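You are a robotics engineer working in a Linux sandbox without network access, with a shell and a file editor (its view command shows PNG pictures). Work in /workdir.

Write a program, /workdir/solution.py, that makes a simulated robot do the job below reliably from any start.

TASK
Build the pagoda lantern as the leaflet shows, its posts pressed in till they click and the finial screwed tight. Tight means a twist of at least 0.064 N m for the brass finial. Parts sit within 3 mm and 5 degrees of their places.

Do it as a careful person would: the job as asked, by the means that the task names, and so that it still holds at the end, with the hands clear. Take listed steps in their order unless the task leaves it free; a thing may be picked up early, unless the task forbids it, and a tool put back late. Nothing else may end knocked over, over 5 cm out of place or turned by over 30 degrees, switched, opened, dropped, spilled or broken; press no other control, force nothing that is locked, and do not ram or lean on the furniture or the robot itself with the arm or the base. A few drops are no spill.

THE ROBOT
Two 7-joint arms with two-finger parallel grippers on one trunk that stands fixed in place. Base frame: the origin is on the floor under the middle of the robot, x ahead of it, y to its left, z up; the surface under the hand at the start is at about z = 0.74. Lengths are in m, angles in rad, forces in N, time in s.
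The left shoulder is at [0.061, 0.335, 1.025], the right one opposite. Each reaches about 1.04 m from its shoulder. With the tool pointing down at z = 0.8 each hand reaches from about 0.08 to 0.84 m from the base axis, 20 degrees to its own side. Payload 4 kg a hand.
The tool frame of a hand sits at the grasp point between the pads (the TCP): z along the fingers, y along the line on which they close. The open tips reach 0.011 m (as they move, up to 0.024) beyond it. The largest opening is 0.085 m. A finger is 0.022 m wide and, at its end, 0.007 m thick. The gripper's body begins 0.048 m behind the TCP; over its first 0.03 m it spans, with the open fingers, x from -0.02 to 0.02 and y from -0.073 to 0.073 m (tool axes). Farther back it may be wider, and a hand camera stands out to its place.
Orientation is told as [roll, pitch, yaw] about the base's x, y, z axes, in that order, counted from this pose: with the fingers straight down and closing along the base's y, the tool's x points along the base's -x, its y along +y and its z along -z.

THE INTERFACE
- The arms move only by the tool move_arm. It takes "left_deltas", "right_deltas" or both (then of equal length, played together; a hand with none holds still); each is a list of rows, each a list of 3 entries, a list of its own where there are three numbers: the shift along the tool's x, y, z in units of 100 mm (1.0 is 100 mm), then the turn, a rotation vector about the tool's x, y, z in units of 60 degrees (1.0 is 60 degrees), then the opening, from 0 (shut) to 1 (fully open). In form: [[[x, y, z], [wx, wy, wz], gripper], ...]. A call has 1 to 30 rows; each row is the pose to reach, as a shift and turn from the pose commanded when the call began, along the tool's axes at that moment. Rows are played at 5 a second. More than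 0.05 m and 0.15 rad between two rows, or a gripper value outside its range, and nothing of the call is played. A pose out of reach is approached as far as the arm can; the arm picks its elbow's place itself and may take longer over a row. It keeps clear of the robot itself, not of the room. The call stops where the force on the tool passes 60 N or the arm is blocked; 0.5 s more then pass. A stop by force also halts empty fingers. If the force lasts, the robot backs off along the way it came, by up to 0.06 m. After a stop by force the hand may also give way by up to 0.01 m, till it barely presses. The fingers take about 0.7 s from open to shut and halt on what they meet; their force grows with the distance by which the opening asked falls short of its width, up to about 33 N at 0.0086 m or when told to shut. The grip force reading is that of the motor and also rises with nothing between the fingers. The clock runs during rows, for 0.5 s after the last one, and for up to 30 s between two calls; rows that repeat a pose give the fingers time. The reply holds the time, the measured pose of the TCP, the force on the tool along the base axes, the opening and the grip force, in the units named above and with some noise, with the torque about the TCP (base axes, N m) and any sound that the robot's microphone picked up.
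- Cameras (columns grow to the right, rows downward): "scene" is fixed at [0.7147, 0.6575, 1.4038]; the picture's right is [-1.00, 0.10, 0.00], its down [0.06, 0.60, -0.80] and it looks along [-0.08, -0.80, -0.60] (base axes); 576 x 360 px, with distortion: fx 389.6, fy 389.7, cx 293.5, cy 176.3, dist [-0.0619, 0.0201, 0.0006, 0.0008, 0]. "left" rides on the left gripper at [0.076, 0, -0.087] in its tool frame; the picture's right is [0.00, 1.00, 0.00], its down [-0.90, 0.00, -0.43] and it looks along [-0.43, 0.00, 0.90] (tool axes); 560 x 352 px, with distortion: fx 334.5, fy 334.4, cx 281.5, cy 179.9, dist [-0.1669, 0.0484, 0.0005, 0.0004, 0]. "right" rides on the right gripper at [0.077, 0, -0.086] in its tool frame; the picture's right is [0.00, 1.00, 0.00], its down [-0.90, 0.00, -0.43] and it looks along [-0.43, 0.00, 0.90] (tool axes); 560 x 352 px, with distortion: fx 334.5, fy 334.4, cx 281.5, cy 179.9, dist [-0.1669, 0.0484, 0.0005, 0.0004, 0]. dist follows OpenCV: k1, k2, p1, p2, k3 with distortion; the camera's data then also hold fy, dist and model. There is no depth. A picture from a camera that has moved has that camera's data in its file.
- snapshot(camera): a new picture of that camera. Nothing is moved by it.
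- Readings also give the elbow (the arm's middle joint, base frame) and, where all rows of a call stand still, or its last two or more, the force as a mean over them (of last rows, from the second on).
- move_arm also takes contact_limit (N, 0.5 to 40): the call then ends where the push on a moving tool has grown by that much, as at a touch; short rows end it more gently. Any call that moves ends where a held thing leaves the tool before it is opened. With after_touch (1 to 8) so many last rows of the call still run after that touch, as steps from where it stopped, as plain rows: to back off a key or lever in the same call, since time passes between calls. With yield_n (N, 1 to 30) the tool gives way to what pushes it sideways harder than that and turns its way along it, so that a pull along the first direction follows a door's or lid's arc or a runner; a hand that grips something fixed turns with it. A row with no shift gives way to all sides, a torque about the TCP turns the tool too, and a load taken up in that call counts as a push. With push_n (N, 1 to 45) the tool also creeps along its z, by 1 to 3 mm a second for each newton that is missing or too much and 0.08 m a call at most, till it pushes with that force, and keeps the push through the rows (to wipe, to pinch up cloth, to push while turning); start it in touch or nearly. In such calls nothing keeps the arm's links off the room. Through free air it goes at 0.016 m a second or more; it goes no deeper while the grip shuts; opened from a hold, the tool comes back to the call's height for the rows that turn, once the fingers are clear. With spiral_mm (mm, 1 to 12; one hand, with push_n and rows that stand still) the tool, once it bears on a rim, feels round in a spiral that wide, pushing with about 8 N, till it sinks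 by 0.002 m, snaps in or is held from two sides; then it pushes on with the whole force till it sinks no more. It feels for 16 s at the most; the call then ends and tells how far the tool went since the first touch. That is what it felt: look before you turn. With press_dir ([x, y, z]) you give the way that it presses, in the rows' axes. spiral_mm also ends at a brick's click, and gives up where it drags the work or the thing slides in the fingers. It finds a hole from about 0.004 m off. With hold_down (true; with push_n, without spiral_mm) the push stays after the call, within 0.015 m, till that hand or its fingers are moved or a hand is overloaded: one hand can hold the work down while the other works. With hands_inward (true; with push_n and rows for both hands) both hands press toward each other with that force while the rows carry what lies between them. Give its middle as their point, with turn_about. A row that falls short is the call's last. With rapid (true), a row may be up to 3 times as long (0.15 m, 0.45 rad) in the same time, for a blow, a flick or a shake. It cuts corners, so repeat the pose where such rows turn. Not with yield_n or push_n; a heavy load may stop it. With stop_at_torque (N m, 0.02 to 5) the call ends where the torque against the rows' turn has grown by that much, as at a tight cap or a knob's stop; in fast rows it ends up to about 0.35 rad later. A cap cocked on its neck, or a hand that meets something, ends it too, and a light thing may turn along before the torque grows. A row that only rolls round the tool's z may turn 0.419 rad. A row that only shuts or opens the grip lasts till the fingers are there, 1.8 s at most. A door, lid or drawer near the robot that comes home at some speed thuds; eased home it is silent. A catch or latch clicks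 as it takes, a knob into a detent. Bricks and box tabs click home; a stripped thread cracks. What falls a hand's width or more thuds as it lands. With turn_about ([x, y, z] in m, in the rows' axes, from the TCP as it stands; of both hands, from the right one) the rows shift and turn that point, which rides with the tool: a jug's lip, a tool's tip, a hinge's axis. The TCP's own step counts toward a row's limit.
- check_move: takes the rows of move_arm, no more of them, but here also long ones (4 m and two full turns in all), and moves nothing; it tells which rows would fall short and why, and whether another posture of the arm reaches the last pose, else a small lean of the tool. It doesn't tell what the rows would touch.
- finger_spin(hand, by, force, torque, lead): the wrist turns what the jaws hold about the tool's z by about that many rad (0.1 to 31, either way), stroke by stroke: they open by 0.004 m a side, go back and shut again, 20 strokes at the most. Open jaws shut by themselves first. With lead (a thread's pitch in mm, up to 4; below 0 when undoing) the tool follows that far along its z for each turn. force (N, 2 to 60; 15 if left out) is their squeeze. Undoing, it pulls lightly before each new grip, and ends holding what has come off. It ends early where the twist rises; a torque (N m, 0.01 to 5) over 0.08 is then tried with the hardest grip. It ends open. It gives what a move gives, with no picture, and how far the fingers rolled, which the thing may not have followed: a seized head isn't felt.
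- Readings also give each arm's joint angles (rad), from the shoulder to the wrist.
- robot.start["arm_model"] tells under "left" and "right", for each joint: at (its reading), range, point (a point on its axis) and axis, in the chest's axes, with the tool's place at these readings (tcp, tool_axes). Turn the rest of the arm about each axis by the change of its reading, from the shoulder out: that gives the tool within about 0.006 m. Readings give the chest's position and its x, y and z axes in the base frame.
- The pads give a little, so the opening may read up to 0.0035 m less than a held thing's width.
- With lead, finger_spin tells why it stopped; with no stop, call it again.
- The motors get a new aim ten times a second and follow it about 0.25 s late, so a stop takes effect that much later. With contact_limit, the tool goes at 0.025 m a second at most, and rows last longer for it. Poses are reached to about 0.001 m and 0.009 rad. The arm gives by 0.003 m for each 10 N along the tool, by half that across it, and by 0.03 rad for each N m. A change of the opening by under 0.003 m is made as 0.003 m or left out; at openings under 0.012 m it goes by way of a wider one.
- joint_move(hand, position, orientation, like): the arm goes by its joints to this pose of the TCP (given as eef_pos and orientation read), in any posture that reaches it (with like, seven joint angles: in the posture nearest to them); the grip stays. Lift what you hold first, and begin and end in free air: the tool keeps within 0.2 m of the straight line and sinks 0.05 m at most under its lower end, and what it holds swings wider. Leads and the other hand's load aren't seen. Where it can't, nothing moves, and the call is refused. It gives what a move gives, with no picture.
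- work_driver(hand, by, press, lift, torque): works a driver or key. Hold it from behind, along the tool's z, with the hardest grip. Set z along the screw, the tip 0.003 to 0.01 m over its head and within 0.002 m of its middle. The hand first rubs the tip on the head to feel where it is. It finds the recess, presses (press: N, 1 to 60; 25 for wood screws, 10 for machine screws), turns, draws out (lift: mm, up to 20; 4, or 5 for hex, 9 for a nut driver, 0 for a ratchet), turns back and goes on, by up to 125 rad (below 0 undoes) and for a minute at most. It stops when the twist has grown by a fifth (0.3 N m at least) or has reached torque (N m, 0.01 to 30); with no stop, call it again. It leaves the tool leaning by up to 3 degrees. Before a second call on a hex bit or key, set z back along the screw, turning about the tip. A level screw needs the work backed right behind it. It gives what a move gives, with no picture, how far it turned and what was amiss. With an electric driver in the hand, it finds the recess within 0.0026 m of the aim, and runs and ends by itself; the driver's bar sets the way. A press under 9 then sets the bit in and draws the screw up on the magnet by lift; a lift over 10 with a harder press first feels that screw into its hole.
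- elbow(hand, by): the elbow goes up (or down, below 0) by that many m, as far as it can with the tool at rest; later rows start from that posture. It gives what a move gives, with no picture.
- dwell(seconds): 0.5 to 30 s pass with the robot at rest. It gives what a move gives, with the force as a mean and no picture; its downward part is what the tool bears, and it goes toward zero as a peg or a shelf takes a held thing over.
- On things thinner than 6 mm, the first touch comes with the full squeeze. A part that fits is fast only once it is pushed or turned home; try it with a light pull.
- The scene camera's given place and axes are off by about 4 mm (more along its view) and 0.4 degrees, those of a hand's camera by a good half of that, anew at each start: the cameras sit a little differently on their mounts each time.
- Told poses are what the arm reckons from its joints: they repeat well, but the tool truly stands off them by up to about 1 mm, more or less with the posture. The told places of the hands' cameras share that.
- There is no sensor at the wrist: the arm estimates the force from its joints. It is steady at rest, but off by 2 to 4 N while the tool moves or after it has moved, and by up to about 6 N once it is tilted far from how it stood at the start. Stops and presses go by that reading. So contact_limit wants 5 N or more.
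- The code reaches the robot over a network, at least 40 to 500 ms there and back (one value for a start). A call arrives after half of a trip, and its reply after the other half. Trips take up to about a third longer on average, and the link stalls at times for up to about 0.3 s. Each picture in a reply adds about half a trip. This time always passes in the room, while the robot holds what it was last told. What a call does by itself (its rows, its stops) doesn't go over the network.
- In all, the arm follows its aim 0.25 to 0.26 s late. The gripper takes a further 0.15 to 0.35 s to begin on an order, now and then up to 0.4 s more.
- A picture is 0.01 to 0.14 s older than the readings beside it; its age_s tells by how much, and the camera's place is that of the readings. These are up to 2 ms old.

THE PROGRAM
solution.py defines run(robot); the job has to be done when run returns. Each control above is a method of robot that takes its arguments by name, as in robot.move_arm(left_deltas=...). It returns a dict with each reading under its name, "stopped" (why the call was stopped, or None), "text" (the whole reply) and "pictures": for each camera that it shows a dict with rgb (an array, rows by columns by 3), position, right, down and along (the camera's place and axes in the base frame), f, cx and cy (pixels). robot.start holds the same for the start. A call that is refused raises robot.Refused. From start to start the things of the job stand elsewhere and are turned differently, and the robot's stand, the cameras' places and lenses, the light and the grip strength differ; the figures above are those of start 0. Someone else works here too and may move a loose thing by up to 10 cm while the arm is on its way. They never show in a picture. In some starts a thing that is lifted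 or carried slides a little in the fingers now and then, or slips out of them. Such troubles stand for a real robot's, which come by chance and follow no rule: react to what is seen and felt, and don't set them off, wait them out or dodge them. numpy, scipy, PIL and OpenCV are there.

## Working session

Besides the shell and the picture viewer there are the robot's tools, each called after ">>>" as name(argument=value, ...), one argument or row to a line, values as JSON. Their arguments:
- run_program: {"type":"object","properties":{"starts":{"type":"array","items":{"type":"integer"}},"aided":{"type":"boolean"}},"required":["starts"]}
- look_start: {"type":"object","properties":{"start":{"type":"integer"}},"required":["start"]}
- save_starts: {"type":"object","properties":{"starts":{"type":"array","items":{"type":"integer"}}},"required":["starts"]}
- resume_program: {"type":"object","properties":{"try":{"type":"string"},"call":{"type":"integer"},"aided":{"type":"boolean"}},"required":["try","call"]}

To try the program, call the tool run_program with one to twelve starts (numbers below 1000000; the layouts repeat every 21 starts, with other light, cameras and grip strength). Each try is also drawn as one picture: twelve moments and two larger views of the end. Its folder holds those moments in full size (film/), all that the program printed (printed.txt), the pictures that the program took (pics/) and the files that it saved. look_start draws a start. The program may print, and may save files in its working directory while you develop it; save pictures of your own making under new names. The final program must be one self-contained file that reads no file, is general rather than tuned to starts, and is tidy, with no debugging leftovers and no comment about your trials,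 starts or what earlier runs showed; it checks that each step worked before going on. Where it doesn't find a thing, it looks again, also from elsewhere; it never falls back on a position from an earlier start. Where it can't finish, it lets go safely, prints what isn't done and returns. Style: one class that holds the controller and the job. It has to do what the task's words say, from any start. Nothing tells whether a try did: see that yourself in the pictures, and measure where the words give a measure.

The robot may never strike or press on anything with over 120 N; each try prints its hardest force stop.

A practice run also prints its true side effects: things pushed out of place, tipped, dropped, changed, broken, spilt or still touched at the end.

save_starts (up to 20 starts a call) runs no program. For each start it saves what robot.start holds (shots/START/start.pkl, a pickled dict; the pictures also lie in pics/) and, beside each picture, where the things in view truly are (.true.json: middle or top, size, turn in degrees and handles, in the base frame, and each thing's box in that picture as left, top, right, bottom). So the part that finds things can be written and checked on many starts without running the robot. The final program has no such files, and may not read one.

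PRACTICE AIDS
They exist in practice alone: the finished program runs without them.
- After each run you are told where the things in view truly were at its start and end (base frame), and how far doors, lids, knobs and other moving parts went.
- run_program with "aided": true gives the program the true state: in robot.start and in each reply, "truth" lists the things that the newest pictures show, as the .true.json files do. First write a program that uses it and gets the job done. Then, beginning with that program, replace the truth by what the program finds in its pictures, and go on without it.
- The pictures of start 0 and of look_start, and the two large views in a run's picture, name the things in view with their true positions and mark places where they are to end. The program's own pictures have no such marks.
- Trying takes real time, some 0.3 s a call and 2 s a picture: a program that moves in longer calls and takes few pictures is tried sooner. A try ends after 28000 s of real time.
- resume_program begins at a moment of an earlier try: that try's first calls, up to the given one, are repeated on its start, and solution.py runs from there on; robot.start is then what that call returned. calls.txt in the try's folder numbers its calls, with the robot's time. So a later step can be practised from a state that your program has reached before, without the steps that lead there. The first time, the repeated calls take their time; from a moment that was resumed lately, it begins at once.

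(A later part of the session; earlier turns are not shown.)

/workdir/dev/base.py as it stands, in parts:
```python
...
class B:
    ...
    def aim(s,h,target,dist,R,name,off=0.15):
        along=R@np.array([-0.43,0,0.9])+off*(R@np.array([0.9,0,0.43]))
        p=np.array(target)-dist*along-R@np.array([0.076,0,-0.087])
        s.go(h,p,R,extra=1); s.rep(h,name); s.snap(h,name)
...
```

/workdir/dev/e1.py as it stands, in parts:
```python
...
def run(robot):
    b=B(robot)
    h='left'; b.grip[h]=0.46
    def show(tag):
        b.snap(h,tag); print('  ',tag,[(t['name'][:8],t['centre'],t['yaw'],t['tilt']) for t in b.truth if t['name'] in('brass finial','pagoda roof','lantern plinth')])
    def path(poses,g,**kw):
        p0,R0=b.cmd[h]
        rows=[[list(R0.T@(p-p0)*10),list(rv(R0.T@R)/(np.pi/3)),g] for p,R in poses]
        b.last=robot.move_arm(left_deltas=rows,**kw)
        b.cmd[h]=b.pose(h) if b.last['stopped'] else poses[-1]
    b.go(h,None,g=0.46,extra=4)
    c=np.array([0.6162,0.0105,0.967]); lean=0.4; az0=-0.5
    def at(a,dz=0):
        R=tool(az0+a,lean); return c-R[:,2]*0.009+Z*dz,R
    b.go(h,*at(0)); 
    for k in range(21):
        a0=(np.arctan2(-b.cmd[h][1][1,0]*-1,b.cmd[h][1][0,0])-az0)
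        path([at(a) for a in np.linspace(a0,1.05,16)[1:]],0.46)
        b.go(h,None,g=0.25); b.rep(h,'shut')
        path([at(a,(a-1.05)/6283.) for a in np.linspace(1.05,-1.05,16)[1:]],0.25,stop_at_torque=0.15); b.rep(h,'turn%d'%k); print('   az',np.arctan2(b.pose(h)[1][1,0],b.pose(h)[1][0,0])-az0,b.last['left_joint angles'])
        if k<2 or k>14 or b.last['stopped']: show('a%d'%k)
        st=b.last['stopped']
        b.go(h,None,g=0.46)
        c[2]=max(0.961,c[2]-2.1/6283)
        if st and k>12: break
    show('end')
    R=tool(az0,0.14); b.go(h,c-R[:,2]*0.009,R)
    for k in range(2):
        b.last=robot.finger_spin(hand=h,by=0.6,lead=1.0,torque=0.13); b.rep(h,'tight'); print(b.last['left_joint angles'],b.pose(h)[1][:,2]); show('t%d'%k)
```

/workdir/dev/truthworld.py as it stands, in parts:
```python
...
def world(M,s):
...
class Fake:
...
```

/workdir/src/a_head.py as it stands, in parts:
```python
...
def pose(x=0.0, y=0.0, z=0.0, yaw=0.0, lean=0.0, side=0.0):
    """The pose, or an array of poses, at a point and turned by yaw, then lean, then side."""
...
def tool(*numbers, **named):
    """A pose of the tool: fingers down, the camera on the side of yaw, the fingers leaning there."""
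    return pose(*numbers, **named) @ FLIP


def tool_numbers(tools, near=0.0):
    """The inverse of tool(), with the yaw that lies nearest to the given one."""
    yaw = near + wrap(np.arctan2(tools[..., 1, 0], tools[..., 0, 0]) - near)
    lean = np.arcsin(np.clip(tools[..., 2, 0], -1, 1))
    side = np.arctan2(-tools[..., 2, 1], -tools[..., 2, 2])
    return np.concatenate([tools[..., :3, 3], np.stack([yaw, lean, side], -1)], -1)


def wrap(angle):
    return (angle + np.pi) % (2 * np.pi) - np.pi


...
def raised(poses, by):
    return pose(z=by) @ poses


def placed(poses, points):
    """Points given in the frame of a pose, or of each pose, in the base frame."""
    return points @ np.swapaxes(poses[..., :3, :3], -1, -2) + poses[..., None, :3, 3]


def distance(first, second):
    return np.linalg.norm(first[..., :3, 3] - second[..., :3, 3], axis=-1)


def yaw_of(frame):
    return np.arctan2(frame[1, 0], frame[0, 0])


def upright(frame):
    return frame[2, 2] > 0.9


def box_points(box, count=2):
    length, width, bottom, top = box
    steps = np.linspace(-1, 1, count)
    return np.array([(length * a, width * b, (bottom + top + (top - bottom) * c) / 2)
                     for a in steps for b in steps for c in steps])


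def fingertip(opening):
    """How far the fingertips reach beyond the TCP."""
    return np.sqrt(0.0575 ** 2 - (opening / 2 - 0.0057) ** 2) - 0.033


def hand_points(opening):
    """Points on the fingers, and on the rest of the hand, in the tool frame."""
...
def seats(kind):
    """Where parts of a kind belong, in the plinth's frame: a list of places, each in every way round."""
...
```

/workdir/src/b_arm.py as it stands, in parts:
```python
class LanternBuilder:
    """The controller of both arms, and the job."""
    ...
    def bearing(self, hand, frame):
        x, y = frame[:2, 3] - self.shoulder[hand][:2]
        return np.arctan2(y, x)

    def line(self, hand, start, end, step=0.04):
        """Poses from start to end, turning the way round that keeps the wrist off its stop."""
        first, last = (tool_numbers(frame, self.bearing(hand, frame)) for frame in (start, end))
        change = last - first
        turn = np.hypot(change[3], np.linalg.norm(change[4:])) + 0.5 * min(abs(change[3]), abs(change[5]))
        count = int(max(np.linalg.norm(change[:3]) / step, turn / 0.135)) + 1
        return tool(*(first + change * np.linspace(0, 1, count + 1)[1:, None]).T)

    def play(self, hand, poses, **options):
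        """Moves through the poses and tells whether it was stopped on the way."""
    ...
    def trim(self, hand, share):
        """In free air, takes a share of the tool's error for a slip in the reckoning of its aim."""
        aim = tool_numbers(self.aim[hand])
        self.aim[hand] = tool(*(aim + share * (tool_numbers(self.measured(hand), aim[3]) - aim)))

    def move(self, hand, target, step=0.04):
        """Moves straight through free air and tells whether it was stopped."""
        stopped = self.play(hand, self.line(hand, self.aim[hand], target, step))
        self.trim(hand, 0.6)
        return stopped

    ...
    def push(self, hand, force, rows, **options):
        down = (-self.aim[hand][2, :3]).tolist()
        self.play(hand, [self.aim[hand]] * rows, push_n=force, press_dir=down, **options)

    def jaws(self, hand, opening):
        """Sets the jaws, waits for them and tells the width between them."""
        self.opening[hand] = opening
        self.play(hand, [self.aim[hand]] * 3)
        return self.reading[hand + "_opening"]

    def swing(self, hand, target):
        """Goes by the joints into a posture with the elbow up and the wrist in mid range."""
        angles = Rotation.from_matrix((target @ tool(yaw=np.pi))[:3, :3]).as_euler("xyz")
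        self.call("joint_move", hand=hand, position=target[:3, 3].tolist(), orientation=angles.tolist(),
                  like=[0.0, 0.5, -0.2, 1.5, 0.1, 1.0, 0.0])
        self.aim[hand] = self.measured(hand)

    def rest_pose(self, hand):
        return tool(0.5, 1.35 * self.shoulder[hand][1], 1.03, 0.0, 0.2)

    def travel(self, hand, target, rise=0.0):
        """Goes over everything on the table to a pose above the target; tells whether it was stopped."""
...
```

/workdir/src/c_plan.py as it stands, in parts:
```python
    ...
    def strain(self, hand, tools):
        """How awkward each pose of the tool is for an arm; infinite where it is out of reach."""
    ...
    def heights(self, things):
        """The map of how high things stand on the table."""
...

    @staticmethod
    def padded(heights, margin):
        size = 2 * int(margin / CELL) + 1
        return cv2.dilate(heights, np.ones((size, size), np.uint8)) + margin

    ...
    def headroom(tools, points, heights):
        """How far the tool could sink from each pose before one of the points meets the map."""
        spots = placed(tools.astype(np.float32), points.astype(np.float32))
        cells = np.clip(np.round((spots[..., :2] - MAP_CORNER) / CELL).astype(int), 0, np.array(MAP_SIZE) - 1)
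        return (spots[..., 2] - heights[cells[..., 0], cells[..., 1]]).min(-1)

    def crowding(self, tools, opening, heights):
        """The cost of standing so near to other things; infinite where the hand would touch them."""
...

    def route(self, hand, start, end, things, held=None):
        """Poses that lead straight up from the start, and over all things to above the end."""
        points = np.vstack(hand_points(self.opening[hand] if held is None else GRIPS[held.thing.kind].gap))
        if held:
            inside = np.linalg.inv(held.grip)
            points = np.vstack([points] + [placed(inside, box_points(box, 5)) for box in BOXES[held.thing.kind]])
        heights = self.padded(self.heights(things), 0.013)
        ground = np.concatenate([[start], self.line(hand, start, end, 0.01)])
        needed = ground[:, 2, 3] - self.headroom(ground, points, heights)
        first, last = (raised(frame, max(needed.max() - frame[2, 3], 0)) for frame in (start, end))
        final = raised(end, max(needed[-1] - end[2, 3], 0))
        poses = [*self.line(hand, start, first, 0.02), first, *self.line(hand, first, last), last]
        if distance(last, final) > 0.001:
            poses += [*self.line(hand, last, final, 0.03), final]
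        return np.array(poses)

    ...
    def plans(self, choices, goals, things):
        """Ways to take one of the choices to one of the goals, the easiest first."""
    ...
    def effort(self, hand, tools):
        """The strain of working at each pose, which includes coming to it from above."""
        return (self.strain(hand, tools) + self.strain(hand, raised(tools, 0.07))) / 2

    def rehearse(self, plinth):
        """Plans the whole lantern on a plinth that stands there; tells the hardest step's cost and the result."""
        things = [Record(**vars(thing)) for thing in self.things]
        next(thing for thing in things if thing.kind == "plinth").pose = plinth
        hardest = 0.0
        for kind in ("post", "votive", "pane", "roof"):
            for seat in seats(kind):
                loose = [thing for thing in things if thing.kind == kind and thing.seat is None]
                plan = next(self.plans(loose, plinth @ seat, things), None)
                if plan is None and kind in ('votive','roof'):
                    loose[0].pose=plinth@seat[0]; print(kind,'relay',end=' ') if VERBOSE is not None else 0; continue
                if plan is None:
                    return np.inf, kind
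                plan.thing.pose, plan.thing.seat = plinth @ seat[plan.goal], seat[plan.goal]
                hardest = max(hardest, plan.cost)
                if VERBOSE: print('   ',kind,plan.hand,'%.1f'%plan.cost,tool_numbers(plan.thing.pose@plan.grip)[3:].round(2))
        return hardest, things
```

```bash
cd /workdir && python3 - <<'EOF'
s=open('/workdir/src/c_plan.py').read()
i=s.index('    def rehearse(')
s=s[:i]+'''    def easiest(self, tools, things=None):
        """The hand, and the pose among these, that suit best for work with shut fingers."""
        crowded = 0.0 if things is None else self.crowding(tools, 0.0, self.heights(things))
        costs = np.array([self.strain(hand, raised(tools, 0.02)) + crowded for hand in HANDS])
        if not np.isfinite(costs).any():
            raise RuntimeError("a place is out of reach")
        hand, index = np.unravel_index(costs.argmin(), costs.shape)
        return HANDS[hand], tools[index]

    def rehearse(self, plinth):
        """Plans the lantern on a plinth that stands there: the hardest step's cost, and all things after it."""
        things = [Record(**vars(thing)) for thing in self.things]
        next(thing for thing in things if thing.kind == "plinth").pose = plinth
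        hardest = 0.0
        for thing in things:
            if thing.seat is not None:
                thing.pose = plinth @ thing.seat
        for kind in ("post", "votive", "pane", "roof"):
            for seat in self.free_seats(kind):
                loose = [thing for thing in things if thing.kind == kind and thing.seat is None]
                plan = Record(thing=loose[0], goal=0, cost=0.0)
                if kind in ("post", "pane"):
                    plan = next(self.plans(loose, plinth @ seat, things), None)
                if plan is None:
                    return np.inf, things
                plan.thing.pose, plan.thing.seat = plinth @ seat[plan.goal], seat[plan.goal]
                hardest = max(hardest, plan.cost)
        return hardest, things

    def plinth_places(self):
        """Clear places near the plinth, those first from which its sides are easiest to reach."""
        plinth = self.loose("plinth")[0]
        shifts = [(0.0, 0.0)] + [(r * np.cos(a), r * np.sin(a)) for r in (0.015, 0.03, 0.044, 0.07, 0.1)
                                 for a in np.arange(12) * np.pi / 6]
        moves = np.array([(*shift, turn) for shift in shifts for turn in (0, -0.15, 0.15, -0.3, 0.3, -0.45, 0.45)])
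        places = pose(moves[:, 0], moves[:, 1]) @ plinth.pose @ pose(yaw=moves[:, 2])
        size = np.hypot(moves[:, 0], moves[:, 1])
        cost = 15 * size + 10 * (size > 0.045) + abs(moves[:, 2])
        grips = tool(z=GRIPS["pane"].height + 0.13, lean=np.arange(7) / 10)
        cost += np.max([np.min([self.strain(hand, places[:, None, None] @ seat[:, None] @ grips).min((1, 2))
                                for hand in HANDS], 0) for seat in seats("pane")], 0)
        others = self.heights([thing for thing in self.things if thing is not plinth])
        outline = box_points(BOXES["plinth"][0], 15)
        for margin, price in ((0.02, 0.5), (0.006, np.inf)):
            cost[self.headroom(places, outline, self.padded(others, margin)) < -margin - 0.002] += price
        return places[np.argsort(cost)[:np.isfinite(cost).sum()]]

    def spots(self, things, count=14):
        """Points of the bare table with much room round them, and not far from the robot."""
        free = self.bare & (self.heights(things) <= TABLE)
        room = cv2.distanceTransform(free.astype(np.uint8), cv2.DIST_L2, 5) * CELL
        points = MAP_CORNER + CELL * np.moveaxis(np.indices(MAP_SIZE), 0, -1)
        far = np.min([np.linalg.norm(points - self.shoulder[hand][:2], axis=-1) for hand in HANDS], 0)
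        score = np.where(room > 0.035, np.minimum(room, 0.08) - 0.5 * np.maximum(far - 0.68, 0), -np.inf)
        spots = []
        while len(spots) < count and np.isfinite(score).any():
            spots.append(points[np.unravel_index(score.argmax(), MAP_SIZE)])
            score[np.linalg.norm(points - spots[-1], axis=-1) < 0.03] = -np.inf
        return np.array(spots).reshape(-1, 2)

    def table_goals(self, thing, things, standing):
        """Poses in which a thing could be put down on the table, standing or as it lies."""
        x, y = self.spots(things).T[:, :, None]
        stance = pose(z=TABLE) if standing else pose(*-thing.pose[:2, 3]) @ thing.pose
        goals = (pose(x, y, 0.0, np.arange(16) * np.pi / 8) @ stance).reshape(-1, 4, 4)
        others = self.heights([other for other in things if other is not thing])
        clear = self.headroom(goals, box_points(BOXES[thing.kind][0], 9), self.padded(others, 0.008)) > -0.018
        return goals[clear]

'''
open('/workdir/src/c_plan.py','w').write(s)
EOF
cat > src/e_job.py <<'EOF'
    # ---------------------------------------------------------------- handling the parts

    def loose(self, kind):
        return [thing for thing in self.things if thing.kind == kind and thing.seat is None]

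    def free_seats(self, kind):
        taken = [thing.seat for thing in self.things if thing.kind == kind and thing.seat is not None]
        return [seat for seat in seats(kind) if all(distance(seat[0], other) > 0.01 for other in taken)]

    @property
    def plinth(self):
        return self.loose("plinth")[0]

    def holding(self):
        width = GRIPS[self.held.thing.kind].width
        return abs(self.reading[self.held.hand + "_opening"] - width) < min(0.005, 0.6 * width)

    def take(self, plan):
        """Looks at a thing from just above and grips it there; tells whether it is in the hand."""
        hand, thing, rule = plan.hand, plan.thing, GRIPS[plan.thing.kind]
        self.opening[hand] = rule.gap
        self.travel(hand, thing.pose @ plan.grip, 0.045)
        expected = thing.pose @ plan.grip
        if not self.locate(thing, [self.look(hand)]):
            self.survey()
            return False
        target = thing.pose @ plan.grip
        if distance(target, expected) > 0.008 or abs(target[:3, :3] - expected[:3, :3]).max() > 0.15:
            return False
        self.move(hand, raised(target, self.aim[hand][2, 3] - target[2, 3]))
        if self.feel(hand, target, 7.0, 0.005):
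            self.move(hand, raised(self.aim[hand], 0.04), 0.02)
            return False
        error = np.linalg.inv(target) @ self.measured(hand)
        self.held = Record(hand=hand, thing=thing,
                           grip=plan.grip @ pose(error[0, 3], 0.0, error[2, 3], lean=error[2, 0]))
        self.jaws(hand, 0.0)
        if self.holding():
            return True
        self.let_go()
        return False

    def let_go(self):
        hand, thing = self.held.hand, self.held.thing
        if self.holding():
            thing.pose = self.measured(hand) @ np.linalg.inv(self.held.grip)
        self.jaws(hand, GRIPS[thing.kind].gap)
        self.held = None

    def carry(self, goal):
        """Brings the held thing above a goal; tells whether it is still in the hand."""
        stopped = self.travel(self.held.hand, goal @ self.held.grip)
        if self.holding() and not stopped:
            return True
        if self.holding():
            raise RuntimeError(f"the {self.held.thing.kind} met something on its way")
        self.let_go()
        self.survey()
        return False

    def line_up(self, goal):
        """Holds the thing's foot steady at a pose in free air."""
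        hand, grip = self.held.hand, self.held.grip
        self.move(hand, goal @ grip, 0.025)
        for _ in range(3):
            error = goal[:3, 3] - (self.measured(hand) @ np.linalg.inv(grip))[:3, 3]
            if np.hypot(*error[:2]) < 0.0005:
                break
            self.play(hand, [pose(*(0.8 * error)) @ self.aim[hand]] * 2)

    def lower(self, goal, entry=0.0):
        """Lowers the held thing into a goal whose mouth lies at a height; tells how far it stopped short."""
        hand, grip = self.held.hand, self.held.grip
        self.line_up(raised(goal, entry + 0.014))
        drop = self.aim[hand][2, 3] - (goal @ grip)[2, 3]
        self.feel(hand, raised(self.aim[hand], -drop - 0.005))
        return self.shortfall(goal)

    def shortfall(self, goal):
        return self.measured(self.held.hand)[2, 3] - (goal @ self.held.grip)[2, 3]

    def feel_in(self, goal, force):
        """Feels round for the way in from where the held thing bears; tells how far it is then short."""
        self.push(self.held.hand, force, 3, spiral_mm=5)
        return self.shortfall(goal)

    def put_aside(self, thing, standing, things, suits):
        """Puts a thing on a clear spot of the table, in a pose that suits what is to follow."""
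        goals = self.table_goals(thing, things + self.things, standing)
        refused = set()
        for plan in self.plans([thing], goals, self.things):
            if plan.goal in refused or not suits(Record(kind=thing.kind, pose=goals[plan.goal], seat=None)):
                refused.add(plan.goal)
                continue
            if self.take(plan) and self.carry(goals[plan.goal]):
                self.lower(goals[plan.goal])
                self.let_go()
            return True
        return False

    def make_ready(self, thing, goals, things):
        """Moves a thing one step nearer to a pose from which it can go to one of the goals."""
        others = [other for other in things if other.kind != thing.kind or other.seat is not None]

        def fits(moved):
            return any(self.plans([moved], goals, others))

        def can_stand(moved):
            return any(self.plans([moved], self.table_goals(moved, others, True), others))

        if not (self.put_aside(thing, True, others, fits) or self.put_aside(thing, False, others, can_stand)):
            raise RuntimeError(f"the {thing.kind} can't be taken where it lies")

    def fetch(self, kind):
        """Brings a part above a free seat of its kind and tells that seat."""
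        for _ in range(10):
            options = np.concatenate(self.free_seats(kind))
            goals = self.plinth.pose @ options
            choices = [thing for thing in self.loose(kind) if upright(thing.pose) or kind == "post"]
            plan = next(self.plans(choices, goals, self.things), None)
            if plan is None:
                self.make_ready(self.loose(kind)[0], goals, self.things)
            elif self.take(plan) and self.carry(goals[plan.goal]):
                self.check_above(options[plan.goal])
                return options[plan.goal]
        raise RuntimeError(f"no {kind} could be fetched")

    def press(self, thing, forces):
        """Presses on a thing's top with shut fingers, harder until it clicks; tells how high its top is."""
        top = placed(thing.pose, np.array([[0, 0, BOXES[thing.kind][0][3]]]))[0]
        yaw, lean = (a.ravel() for a in np.meshgrid(np.arange(-6, 7) / 4, [0.0, 0.15, 0.25, 0.35, 0.45]))
        tip = pose(np.where(lean > 0, PAD - 0.001, 0.0), 0.0, -fingertip(0.0))
        others = [other for other in self.things if other is not thing]
        hand, target = self.easiest(tool(*top, yaw, lean) @ tip, others)
        self.travel(hand, target, 0.016)
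        self.jaws(hand, 0.0)
        self.sounds = []
        self.feel(hand, raised(target, -0.008), 6.0, 0.003)
        for force in forces:
            if not self.clicked():
                self.push(hand, force, 6)
        height = self.measured(hand)[2, 3] - target[2, 3]
        self.move(hand, raised(target, 0.02), 0.01)
        return height

    def clicked(self):
        return any("snap" in sound or "click" in sound for sound in self.sounds)

    # ---------------------------------------------------------------- the steps of the job

    def bring_plinth_into_reach(self):
        """Slides the plinth a little by its ring if one of its sides is out of reach."""
        for _ in range(6):
            if self.rehearse(self.plinth.pose)[0] < 4:
                return
            for place in self.plinth_places()[:25]:
                plan = next(self.plans([self.plinth], place[None], self.things), None)
                if plan and self.rehearse(place)[0] < 3.5:
                    break
            else:
                return
            if self.take(plan):
                self.move(plan.hand, raised(self.aim[plan.hand], 0.002))
                self.move(plan.hand, raised(place @ self.held.grip, 0.002), 0.005)
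                self.feel(plan.hand, raised(place @ self.held.grip, -0.001))
                self.let_go()
                self.inspect(self.plinth, plan.hand)

    def clear_finial(self):
        """Lays the finial aside if the finished lantern would keep the hand from it."""
        for _ in range(4):
            finial = self.loose("finial")[0]
            later = [thing for thing in self.rehearse(self.plinth.pose)[1] if thing.kind != "finial"]

            def can_stand(moved):
                return any(self.plans([moved], self.table_goals(moved, later, True), later))

            def can_lay(moved):
                return any(self.plans([moved], self.table_goals(moved, later, False), later))

            if can_stand(finial) or can_lay(finial) or not self.put_aside(finial, False, later, can_stand):
                return

    def fit_post(self):
        seat = self.fetch("post")
        goal, post = self.plinth.pose @ seat, self.held.thing
        self.sounds = []
        if self.lower(goal, 0.011) > 0.005:
            self.feel_in(goal, 12)
        self.let_go()
        post.pose, post.seat = goal, seat
        if not self.clicked():
            self.press(post, (15, 25, 35, 45))

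    def fit_votive(self):
        seat = self.fetch("votive")
        goal, votive = self.plinth.pose @ seat, self.held.thing
        if self.lower(goal, 0.009) > 0.005:
            self.feel_in(goal, 8)
        self.let_go()
        votive.pose, votive.seat = goal, seat

    def fit_pane(self):
        seat = self.fetch("pane")
        goal, pane = self.plinth.pose @ seat, self.held.thing
        if self.lower(goal, 0.105) > 0.05:
            raise RuntimeError("a pane doesn't enter its grooves")
        self.let_go()
        pane.pose, pane.seat = goal, seat

    def fit_roof(self):
        seat = self.fetch("roof")
        goal, roof = self.plinth.pose @ seat, self.held.thing
        if self.lower(goal, 0.01) > 0.005:
            self.feel_in(goal, 8)
        self.let_go()
        roof.pose, roof.seat = goal, seat

    def fit_finial(self):
        seat = self.fetch("finial")
        goal, finial, hand = self.plinth.pose @ seat, self.held.thing, self.held.hand
        if self.lower(goal, 0.003) > 0.0018:
            self.feel_in(goal, 8)
        self.let_go()
        finial.seat = seat
        self.screw(hand, finial)

    def screw(self, hand, finial):
        """Runs the finial down in strokes about its own axis, then tightens it."""
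        gap, height = GRIPS["finial"].gap, GRIPS["finial"].height
        x, y, z = finial.pose[:3, 3]
        middle, stroke = self.bearing(hand, finial.pose), 1.05
        behind = pose(z=PAD - fingertip(GRIPS["finial"].width))

        def grip(turned, yaw, lean):
            sunk = np.minimum(turned * THREAD_PITCH / (2 * np.pi), THREAD_LENGTH)
            return tool(x, y, z + height - sunk, middle + yaw, lean) @ behind

        def least_lean(yaws):
            for lean in np.arange(13) / 20:
                if np.isfinite(self.strain(hand, grip(0.0, yaws, lean))).all():
                    return lean
            raise RuntimeError("the finial is out of reach")

        sweep = np.linspace(stroke, -stroke, 17)
        lean, turned = least_lean(sweep), 0.0
        for _ in range(40):
            now = tool_numbers(self.aim[hand], middle)
            self.play(hand, grip(turned, np.linspace(now[3] - middle, stroke, 28)[1:], np.linspace(now[4], lean, 28)[1:])
                      if abs(now[3] - middle - stroke) > 2.2 or abs(now[4] - lean) > 0.1 else
                      grip(turned, np.linspace(now[3] - middle, stroke, 17)[1:], lean))
            self.trim(hand, 0.5)
            if self.jaws(hand, 0.021) < 0.0235:
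                raise RuntimeError("the finial is off its stud")
            stopped = self.play(hand, grip(turned + stroke - sweep[1:], sweep[1:], lean), stop_at_torque=0.15)
            turned += stroke - (tool_numbers(self.aim[hand], middle)[3] - middle)
            self.jaws(hand, gap)
            if turned > 2 * np.pi * (THREAD_LENGTH / THREAD_PITCH - (0.5 if stopped else -0.1)):
                self.move(hand, grip(turned, 0.0, least_lean(np.zeros(1))), 0.003)
                if self.tighten(hand) and self.tighten(hand):
                    return
        raise RuntimeError("the finial doesn't come tight")

    def tighten(self, hand):
        """Twists the finial on, and tells whether it stood firm against more than the twist wanted."""
        stopped = self.call("finger_spin", hand=hand, by=0.7, lead=THREAD_PITCH * 1e3, torque=TIGHT)
        self.aim[hand] = self.measured(hand)
        return stopped and "torque asked for" in self.reading["stopped"]

    def withdraw(self):
        for hand in sorted(HANDS, key=lambda hand: -distance(self.aim[hand], self.rest_pose(hand))):
            if distance(self.aim[hand], self.rest_pose(hand)) > 0.05:
                self.travel(hand, self.rest_pose(hand))

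    def build(self):
        try:
            self.begin()
            self.bring_plinth_into_reach()
            self.clear_finial()
            for kind, fit in (("post", self.fit_post), ("votive", self.fit_votive), ("pane", self.fit_pane),
                              ("roof", self.fit_roof), ("finial", self.fit_finial)):
                while self.free_seats(kind):
                    fit()
        except RuntimeError as trouble:
            print("Not finished:", trouble)
        self.withdraw()


def run(robot):
    LanternBuilder(robot).build()
EOF
cat > src/d_truth.py <<'EOF'
    # ---- truth-based stand-in for the perception
    NAMES={'lantern plinth':'plinth','grooved post':'post','post block':'post block','fretwork pane':'pane','pane block':'pane block','pink votive':'votive','pagoda roof':'roof','brass finial':'finial'}
    shots=0
    def look(self, hand):
        import pickle
        r=self.robot.snapshot(camera=hand); self.shots+=1
        v=Record(hand=hand,truth=r.get('truth') or [],pic=r['pictures'][hand])
        pickle.dump(dict(hand=hand,pic=v.pic,truth=v.truth,tool=self.measured(hand),opening=self.reading[hand+'_opening'],time=r['time_s'],
            things=[(t.kind,t.pose,t.seat) for t in self.things],held=self.held and (self.held.thing.kind,self.held.grip)),open('v%03d.pkl'%self.shots,'wb'))
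        return v
    def true_pose(self,t,old=None):
        k=self.NAMES[t['name']]; x,y,z=t['centre']; a=np.radians(t['yaw'])
        if k=='finial' and t['tilt']>45:
            if old is not None and not upright(old): return pose(*(np.array(t['centre'])-placed(old,np.array([[0,0,.02]]))[0]))@old
            return pose(x,y,z,a+np.pi,-np.radians(t['tilt']))@pose(z=-0.02)
        if t['tilt']>20: raise RuntimeError('TILTED '+str(t))
        if k=='pane block': a+=np.pi/2
        if old is not None:
            period={'pane':np.pi,'pane block':np.pi,'votive':1e-6,'finial':1e-6}.get(k,np.pi/2); a0=yaw_of(old); a=a0+(a-a0+period/2)%period-period/2
        return pose(x,y,{'post':0.75,'pane':0.746}.get(k,0.74),a)
    def locate(self, thing, views):
        c=placed(thing.pose,np.array([[0,0,BOXES[thing.kind][-1][3]/2]]))[0]
        for v in views:
            for t in v.truth:
                if self.NAMES.get(t['name'])==thing.kind and np.linalg.norm(c-t['centre'])<0.02:
                    new=self.true_pose(t,thing.pose)
                    if distance(new,thing.pose)>0.002: print('  shifted',thing.kind,(new[:3,3]-thing.pose[:3,3]).round(4))
                    thing.pose=new; return True
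        print('  NOT THERE',thing.kind,c.round(3),[(t['centre'],t['tilt']) for v in views for t in v.truth if self.NAMES.get(t['name'])==thing.kind])
        return False
    def survey(self):
        print('SURVEY',self.reading['time_s']); T={}
        for hand,ys in(('left',(0.3,0.05)),('right',(-0.3,-0.08))):
            self.opening[hand]=FULL_OPENING
            for y in ys:
                self.travel(hand,tool(0.66,y,1.05,0.0,0.5))
                for t in self.look(hand).truth:
                    if t['name'] in self.NAMES: T[(t['name'],)+tuple(np.round(np.array(t['centre'])/0.02))+()]=t
        old=self.things; self.things=[t for t in old if t.seat is not None]
        for t in T.values():
            k=self.NAMES[t['name']]
            if any(o.kind==k and np.linalg.norm(placed(o.pose,np.array([[0,0,BOXES[k][-1][3]/2]]))[0]-t['centre'])<0.015 for o in self.things): continue
            prev=[o.pose for o in old if o.kind==k and k in('plinth','finial')]
            self.things.append(Record(kind=k,pose=self.true_pose(t,prev[0] if prev else None),seat=None))
        print([(t.kind,t.pose[:2,3].round(3).tolist()) for t in self.things])
        if not self.bare.any():
            m=np.zeros(MAP_SIZE,np.uint8); c=np.argwhere(self.heights(self.things)>TABLE)[:,::-1]
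            cv2.fillConvexPoly(m,cv2.convexHull(c.astype(np.int32)),1); self.bare=m>0
    def begin(self):
        for hand in HANDS: self.swing(hand,self.rest_pose(hand))
        print([self.reading[h+'_joint angles'] for h in HANDS])
        self.survey()
    def inspect(self,thing,hand):
        self.travel(hand,self.aim[hand],0.12); self.locate(thing,[self.look(hand)])
    def check_above(self,seat):
        v=self.look(self.held.hand); self.locate(self.plinth,[v]); k=self.held.thing.kind
        P=self.measured(self.held.hand)@np.linalg.inv(self.held.grip); c=placed(P,np.array([[0,0,BOXES[k][-1][3]/2]]))[0]
        ts=[t for t in v.truth if self.NAMES.get(t['name'])==k]
        if ts:
            t=min(ts,key=lambda t:np.linalg.norm(c-t['centre'])); print('  inhand',k,((t['centre']-c)*1e3).round(1),'tilt',t['tilt'])

EOF
cat > dev/log.py <<'EOF'


def _wrap(name,show):
    f=getattr(LanternBuilder,name)
    def g(self,*a,**k):
        r=f(self,*a,**k); s=show(self,r,*a,**k)
        if s: print('%6.1f'%self.reading['time_s'],name,s)
        return r
    setattr(LanternBuilder,name,g)
def _call(self,r,control,**k):
    x=[l[:200] for l in self.reading['text'].split('\n') if not l.startswith(('left_','right_','chest','time_s')) and 'changed by as much' not in l]
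    return x and control+' '+str(x)
_wrap('call',_call)
_wrap('take',lambda s,r,p:'%s %s %s cost %.1f %s op %.4f q %s'%(p.thing.kind,p.hand,r,p.cost,tool_numbers(s.aim[p.hand]).round(3).tolist(),s.reading[p.hand+'_opening'],s.reading[p.hand+'_joint angles']))
_wrap('lower',lambda s,r,*a:'short %.1f %s q %s'%(r*1e3,tool_numbers(s.aim[s.held.hand]).round(3).tolist(),s.reading[s.held.hand+'_joint angles']))
_wrap('feel_in',lambda s,r,*a:'short %.1f'%(r*1e3))
_wrap('press',lambda s,r,*a:'height %.1f %s'%(r*1e3,s.sounds))
_wrap('push',lambda s,r,h,f,*a,**k:'%s F %s'%(f,s.reading[h+'_contact_force']))
_wrap('put_aside',lambda s,r,t,st,*a:'%s standing=%s -> %s %s'%(t.kind,st,r,t.pose[:3,3].round(3)))
_wrap('bring_plinth_into_reach',lambda s,r:'%s %.2f'%(s.plinth.pose[:3,3].round(3),yaw_of(s.plinth.pose)))
EOF
cat > dev/t_job.py <<'EOF'
# dry run of the whole job against an ideal robot, to test the planning
import sys,time,types; sys.path.insert(0,'/workdir/dev')
from truthworld import *
M=types.ModuleType('M'); exec(''.join(open(f'/workdir/src/{n}.py').read() for n in('a_head','b_arm','c_plan','d_truth','e_job')),M.__dict__)
from scipy.spatial.transform import Rotation as Rot
V=len(sys.argv)>1
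class Dry(M.LanternBuilder):
    rows=0
    def call(s,control,**k):
        if control=='move_arm':
            key=[x for x in k if x.endswith('deltas')][0]; R=k[key]; s.rows+=len(R)+3
            p=np.array([[0,0,0]]+[r[0] for r in R])/10; w=Rot.from_rotvec(np.array([[0,0,0]]+[r[1] for r in R])*np.pi/3)
            assert np.linalg.norm(np.diff(p,axis=0),axis=1).max()<0.05 and (w[:-1].inv()*w[1:]).magnitude().max()<0.15,(w[:-1].inv()*w[1:]).magnitude().max()
            h=key[:-7]; T=np.eye(4); T[:3,:3]=w[-1].as_matrix(); T[:3,3]=p[-1]; s.now[h]=s.aim[h]@T
            for i in range(1,len(p)):
                T[:3,:3]=w[i].as_matrix(); T[:3,3]=p[i]
                if not np.isfinite(s.strain(h,s.aim[h]@T)): print('   !! unreachable',h,M.tool_numbers(s.aim[h]@T).round(2)); break
        return False
    def measured(s,h): return s.now[h]
    def feel(s,h,t,*a): s.play(h,s.line(h,s.aim[h],t)); return False
    def lower(s,g,e=0): s.move(s.held.hand,g@s.held.grip); return 0
    def jaws(s,h,o): s.opening[h]=o; return 0.027
    def holding(s): return True
    def look(s,h): pass
    def locate(s,*a): return True
    def inspect(s,*a): pass
    def check_above(s,*a): pass
    def tighten(s,h): return True
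    def take(s,p):
        s.log.append('%s%s:%.1f'%(p.thing.kind[:3],p.hand[0].upper(),p.cost)); r=super().take(p)
        if V: print(p.thing.kind,p.hand,M.tool_numbers(s.aim[p.hand]).round(2),end=' -> ')
        return r
    def let_go(s):
        if V: print(M.tool_numbers(s.aim[s.held.hand]).round(2))
        super().let_go()
    def begin(s):
        for h in M.HANDS: s.aim[h]=s.now[h]=s.rest_pose(h)
        import cv2
        m=np.zeros(M.MAP_SIZE,np.uint8); c=np.argwhere(s.heights(s.things)>0.74)[:,::-1]
        cv2.fillConvexPoly(m,cv2.convexHull(c.astype(np.int32)),1); s.bare=m>0
for i in map(int,sys.argv[1:]) if V else range(20):
    Dry.now={h:np.eye(4) for h in M.HANDS}; b=Dry(Fake(i)); b.log=[]; b.things=world(M,i); t=time.time(); p0=b.plinth.pose.copy()
    b.build()
    print(i,' '.join(b.log),'| moved %.0fmm %.2f'%(M.distance(p0,b.plinth.pose)*1e3,M.wrap(M.yaw_of(b.plinth.pose)-M.yaw_of(p0))),'rows',b.rows,'%.0fs'%(time.time()-t))
EOF
python3 dev/t_job.py
```

```text
   !! unreachable right [ 0.65 -0.15  0.99 -0.42 -0.29  0.  ]
   !! unreachable right [ 0.66 -0.01  1.01  0.49  0.05 -0.  ]
0 posR:0.0 posR:0.1 posR:0.1 posR:0.5 votL:0.8 votR:0.1 panL:1.1 panL:1.3 panL:1.3 panR:3.3 rooR:0.2 finR:7.6 finR:0.1 | moved 0mm 0.00 rows 1837 4s
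Not finished: the finial can't be taken where it lies
1 posR:0.1 posR:0.1 posL:0.1 posR:0.2 votR:5.0 panL:1.2 panL:1.2 panL:1.3 panL:1.5 rooR:0.2 | moved 0mm 0.00 rows 887 7s
Not finished: the finial can't be taken where it lies
2 posR:0.1 posR:0.1 posR:0.2 posL:0.3 votL:0.2 panL:1.2 panR:1.3 panL:1.3 panL:2.7 rooR:0.2 | moved 0mm 0.00 rows 847 8s
   !! unreachable right [ 0.74 -0.04  0.9   1.24  0.18  0.  ]
   !! unreachable right [ 0.61  0.02  1.02  0.57  0.   -0.  ]
3 finR:1.1 posR:0.1 posR:0.1 posR:0.2 posR:0.7 votL:1.1 panL:1.1 panL:1.2 panL:1.4 panL:1.4 rooR:0.3 finL:9.9 finL:10.9 finR:1.1 | moved 0mm 0.00 rows 1919 8s
Not finished: no pane could be fetched
4 posL:0.4 posL:1.0 posL:0.9 posR:2.4 votL:3.0 panL:0.1 panL:0.3 panL:0.5 panL:0.1 panL:0.1 panL:0.0 panL:0.0 panL:0.0 panL:0.0 panL:0.0 panL:0.0 panL:0.0 panL:0.0 | moved 0mm 0.00 rows 1160 34s
   !! unreachable right [ 0.71 -0.26  0.82  0.42  0.54 -0.  ]
   !! unreachable right [0.67 0.02 1.02 0.52 0.15 0.  ]
5 pliL:0.0 posR:0.1 posR:0.1 posL:0.3 posR:0.4 votL:1.3 panL:1.2 panL:1.2 panL:1.6 panL:1.8 rooR:0.2 finR:5.9 finR:0.4 | moved 30mm 0.15 rows 1792 12s
   !! unreachable right [ 0.63  0.13  1.01  0.68  0.2  -0.  ]
6 posL:0.1 posL:0.1 posR:0.3 posL:0.3 votL:1.0 panL:0.1 panL:0.1 panL:0.5 panL:0.5 rooR:0.8 finL:10.6 finR:9.7 finR:0.6 | moved 0mm 0.00 rows 1839 4s
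   !! unreachable right [0.67 0.07 0.99 0.58 0.2  0.  ]
7 posR:0.1 posL:0.2 posR:0.3 posL:0.5 votL:0.1 panL:1.1 panL:1.2 panL:1.3 panL:2.2 rooR:0.6 finL:6.7 finL:7.4 finR:6.7 finR:0.6 | moved 0mm 0.00 rows 1933 4s
   !! unreachable right [ 0.71 -0.02  1.02  0.44  0.2   0.  ]
8 pliR:0.0 posR:0.2 posR:0.5 posR:0.6 posR:2.9 votL:0.2 votR:3.4 panR:1.3 panL:1.3 panL:1.6 panR:3.4 rooR:0.7 finR:0.8 finR:10.0 finR:0.3 | moved 1mm -0.30 rows 1960 7s
9 posL:0.1 posR:0.1 posR:0.2 posR:0.2 votL:0.1 panL:1.1 panL:1.1 panL:1.4 panL:1.5 rooR:0.3 finL:0.5 finL:10.4 finL:0.1 | moved 0mm 0.00 rows 1759 4s
   !! unreachable left [ 0.64 -0.03  1.02 -0.56  0.1  -0.  ]
10 finL:2.2 posR:0.1 posR:0.2 posR:0.2 posL:0.6 votL:0.2 panL:0.1 panL:0.1 panL:0.5 panR:1.6 rooR:0.2 finL:6.5 finL:3.4 | moved 0mm 0.00 rows 1850 4s
Not finished: the finial can't be taken where it lies
11 posR:0.1 posR:0.1 posR:0.2 posR:1.3 votL:0.8 votR:0.2 panL:0.1 panL:0.1 panL:0.4 panL:0.8 rooR:0.6 | moved 0mm 0.00 rows 969 4s
   !! unreachable right [ 0.67 -0.15  0.99  1.   -0.16  0.  ]
   !! unreachable right [0.65 0.01 0.99 0.53 0.05 0.  ]
12 posR:0.1 posR:0.1 posR:0.1 posR:0.5 votL:1.7 votL:0.2 panL:1.1 panL:1.2 panL:1.3 panL:1.9 rooR:0.5 finR:6.0 finR:0.4 | moved 0mm 0.00 rows 1733 3s
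   !! unreachable left [ 0.72  0.15  0.82  0.37 -0.2  -0.08]
   !! unreachable left [ 0.59 -0.11  1.02 -0.69  0.1   0.  ]
13 posR:0.1 posR:0.1 posR:0.1 posR:0.2 votL:4.3 panL:0.2 panR:0.2 panL:0.3 panR:0.5 rooR:0.1 finL:17.7 finL:9.3 finL:0.1 | moved 0mm 0.00 rows 1881 3s
   !! unreachable right [ 0.55  0.1   0.98 -1.03  0.62  0.  ]
Not finished: the finial is out of reach
14 pliL:0.0 posR:0.1 posL:0.3 posR:0.3 posL:1.0 votL:0.7 votL:0.3 panL:1.2 panL:1.2 panL:1.8 panL:2.1 rooR:0.7 finR:5.1 finR:11.8 finR:1.3 | moved 15mm 0.45 rows 1166 5s
   !! unreachable left [ 0.81  0.1   0.88 -0.91  0.28  0.  ]
   !! unreachable left [ 0.57 -0.02  0.92 -1.6  -0.45 -0.  ]
15 finL:1.7 posR:0.1 posL:0.1 posL:0.2 posL:0.3 votL:0.1 panL:0.1 panL:0.2 panL:0.4 panL:0.7 rooR:0.8 finL:6.2 finL:1.2 | moved 0mm 0.00 rows 1783 4s
   !! unreachable right [ 0.64 -0.18  0.98 -0.49 -0.29 -0.  ]
16 finR:1.2 posR:0.1 posR:0.1 posR:0.2 posR:0.2 votL:6.5 panL:1.2 panR:1.2 panL:1.3 panR:1.6 rooR:0.2 finR:6.3 finR:0.2 | moved 0mm 0.00 rows 1859 5s
Not finished: the finial can't be taken where it lies
17 posR:0.1 posL:0.2 posR:0.2 posR:0.2 votL:0.2 panL:0.1 panL:0.2 panL:0.3 panR:0.9 rooR:0.1 | moved 0mm 0.00 rows 854 2s
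   !! unreachable right [ 0.74 -0.13  0.98 -0.79 -0.1   0.14]
18 posR:0.1 posR:0.1 posR:0.1 posR:0.2 votL:0.7 votL:3.7 panR:1.1 panL:1.2 panL:1.3 panL:1.6 rooR:0.1 finR:8.1 finR:9.7 finR:0.0 | moved 0mm 0.00 rows 1850 3s
Not finished: the finial is out of reach
19 pliL:0.0 posR:0.1 posL:0.1 posL:0.3 posL:0.3 votL:1.9 votR:3.8 panL:1.1 panL:1.1 panL:1.3 panL:1.5 rooR:1.0 finR:5.8 finR:1.3 | moved 44mm 0.45 rows 1106 6s
```

```bash
cd /workdir && python3 - <<'EOF'
s=open('src/c_plan.py').read()
i=s.index('    def route('); j=s.index('    @staticmethod\n    def grips')
s=s[:i]+'''    def arch(self, hand, start, end, points, heights):
        """Poses that lead from the start to above the end, no higher than the points need to clear the map."""
        ground = np.concatenate([[start], self.line(hand, start, end, 0.008, 0.045)])
        needed = ground[:, 2, 3] - np.minimum(self.headroom(ground, points, heights), 0)
        ramps = 0.012 * abs(np.subtract.outer(*[np.arange(len(ground))] * 2))
        needed = (needed - ramps).max(1)
        needed = np.minimum(np.maximum.accumulate(needed), np.maximum.accumulate(needed[::-1])[::-1])
        top = raised(ground, needed - ground[:, 2, 3])
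        final = raised(end, max(-self.headroom(end, points, heights), 0))
        return np.array([*self.line(hand, start, top[0], 0.02), *top[:-1:3], top[-1],
                         *self.line(hand, top[-1], final, 0.025)])

    def route(self, hand, start, end, things, held=None):
        """Poses that lead over all things to above the end, by a detour where the arm needs one."""
        points = np.vstack(hand_points(self.opening[hand] if held is None else GRIPS[held.thing.kind].gap))
        if held:
            inside = np.linalg.inv(held.grip)
            points = np.vstack([points] + [placed(inside, box_points(box, 5)) for box in BOXES[held.thing.kind]])
        heights = self.padded(self.heights(things), 0.013)
        direct = self.arch(hand, start, end, points, heights)
        if np.isfinite(self.strain(hand, direct)).all():
            return direct
        for share, lean in ((0.5, 0.4), (0.0, 0.4), (1.0, 0.4)):
            between = start + share * (end - start)
            stop = tool(*between[:2, 3], max(start[2, 3], end[2, 3]), self.bearing(hand, between), lean)
            first = self.arch(hand, start, stop, points, heights)
            detour = np.concatenate([first, self.arch(hand, first[-1], end, points, heights)])
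            if np.isfinite(self.strain(hand, detour)).all():
                return detour
        return direct

'''+s[j:]
open('src/c_plan.py','w').write(s)
s=open('src/b_arm.py').read()
s=s.replace("def line(self, hand, start, end, step=0.04):","def line(self, hand, start, end, step=0.04, turn_step=0.135):").replace("turn / 0.135","turn / turn_step")
open('src/b_arm.py','w').write(s)
s=open('dev/t_job.py').read()
s=s.replace("cv2.convexHull(c.astype(np.int32)),1); s.bare=m>0","cv2.convexHull(c.astype(np.int32)),1); s.bare=m>0; s.bare[140:290,300:545]=1")
open('dev/t_job.py','w').write(s)
EOF
cat > dev/t_dbg.py <<'EOF'
import sys; sys.argv=sys.argv[:1]+['1']
exec(open('/workdir/dev/t_job.py').read().split('for i in map')[0])
for i in (1,2,11,17):
    Dry.now={h:np.eye(4) for h in M.HANDS}; b=Dry(Fake(i)); b.log=[]; b.things=world(M,i); b.begin()
    f=b.loose('finial')[0]; later=[t for t in b.rehearse(b.plinth.pose)[1] if t.kind!='finial']
    print(i,'finial',f.pose[:3,3].round(3),f.pose[:3,2].round(2),'spots',b.spots(later).round(2).tolist())
    g=b.grips(f); H=b.heights(later); cr=b.crowding(f.pose@g,0.044,H); print(len(g),np.isfinite(cr).sum(),[np.isfinite(cr+b.effort(h,f.pose@g)).sum() for h in M.HANDS])
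    for st in(True,False): print(st,len(list(b.plans([f],b.table_goals(f,later,st),later))))
EOF
python3 dev/t_dbg.py
```

```text
1 finial [0.66  0.159 0.752] [ 0.99 -0.1   0.09] spots [[0.71, 0.25], [0.71, 0.29], [0.71, 0.2], [0.72, 0.23], [0.72, 0.31], [0.73, 0.27], [0.72, 0.17], [0.74, 0.24], [0.74, 0.2], [0.75, 0.29], [0.69, 0.31], [0.76, 0.27], [0.75, 0.17], [0.75, -0.19]]
126 41 [np.int64(6), np.int64(5)]
True 0
False 150
2 finial [ 0.8   -0.01   0.752] [0.84 0.54 0.09] spots [[0.75, 0.31], [0.76, 0.28], [0.76, 0.25], [0.73, 0.33], [0.77, 0.22], [0.77, -0.24], [0.78, 0.31], [0.77, 0.19], [0.77, -0.21], [0.79, 0.28], [0.63, 0.33], [0.69, 0.34], [0.77, 0.16], [0.73, 0.26]]
126 50 [np.int64(0), np.int64(0)]
True 0
False 0
11 finial [0.755 0.156 0.752] [0.44 0.9  0.09] spots [[0.77, 0.31], [0.75, -0.17], [0.77, 0.28], [0.75, -0.14], [0.78, 0.25], [0.75, 0.33], [0.73, -0.19], [0.78, 0.22], [0.7, -0.11], [0.61, -0.11], [0.78, 0.19], [0.8, 0.3], [0.64, -0.11], [0.75, 0.29]]
126 51 [np.int64(7), np.int64(0)]
True 5
False 150
17 finial [ 0.784 -0.076  0.752] [0.34 0.94 0.09] spots [[0.72, 0.17], [0.72, 0.2], [0.72, 0.31], [0.72, 0.23], [0.72, 0.26], [0.74, 0.28], [0.74, -0.21], [0.75, 0.31], [0.75, 0.24], [0.75, 0.21], [0.74, -0.18], [0.75, 0.18], [0.7, 0.14], [0.76, 0.27]]
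126 34 [np.int64(0), np.int64(0)]
True 0
False 0
```

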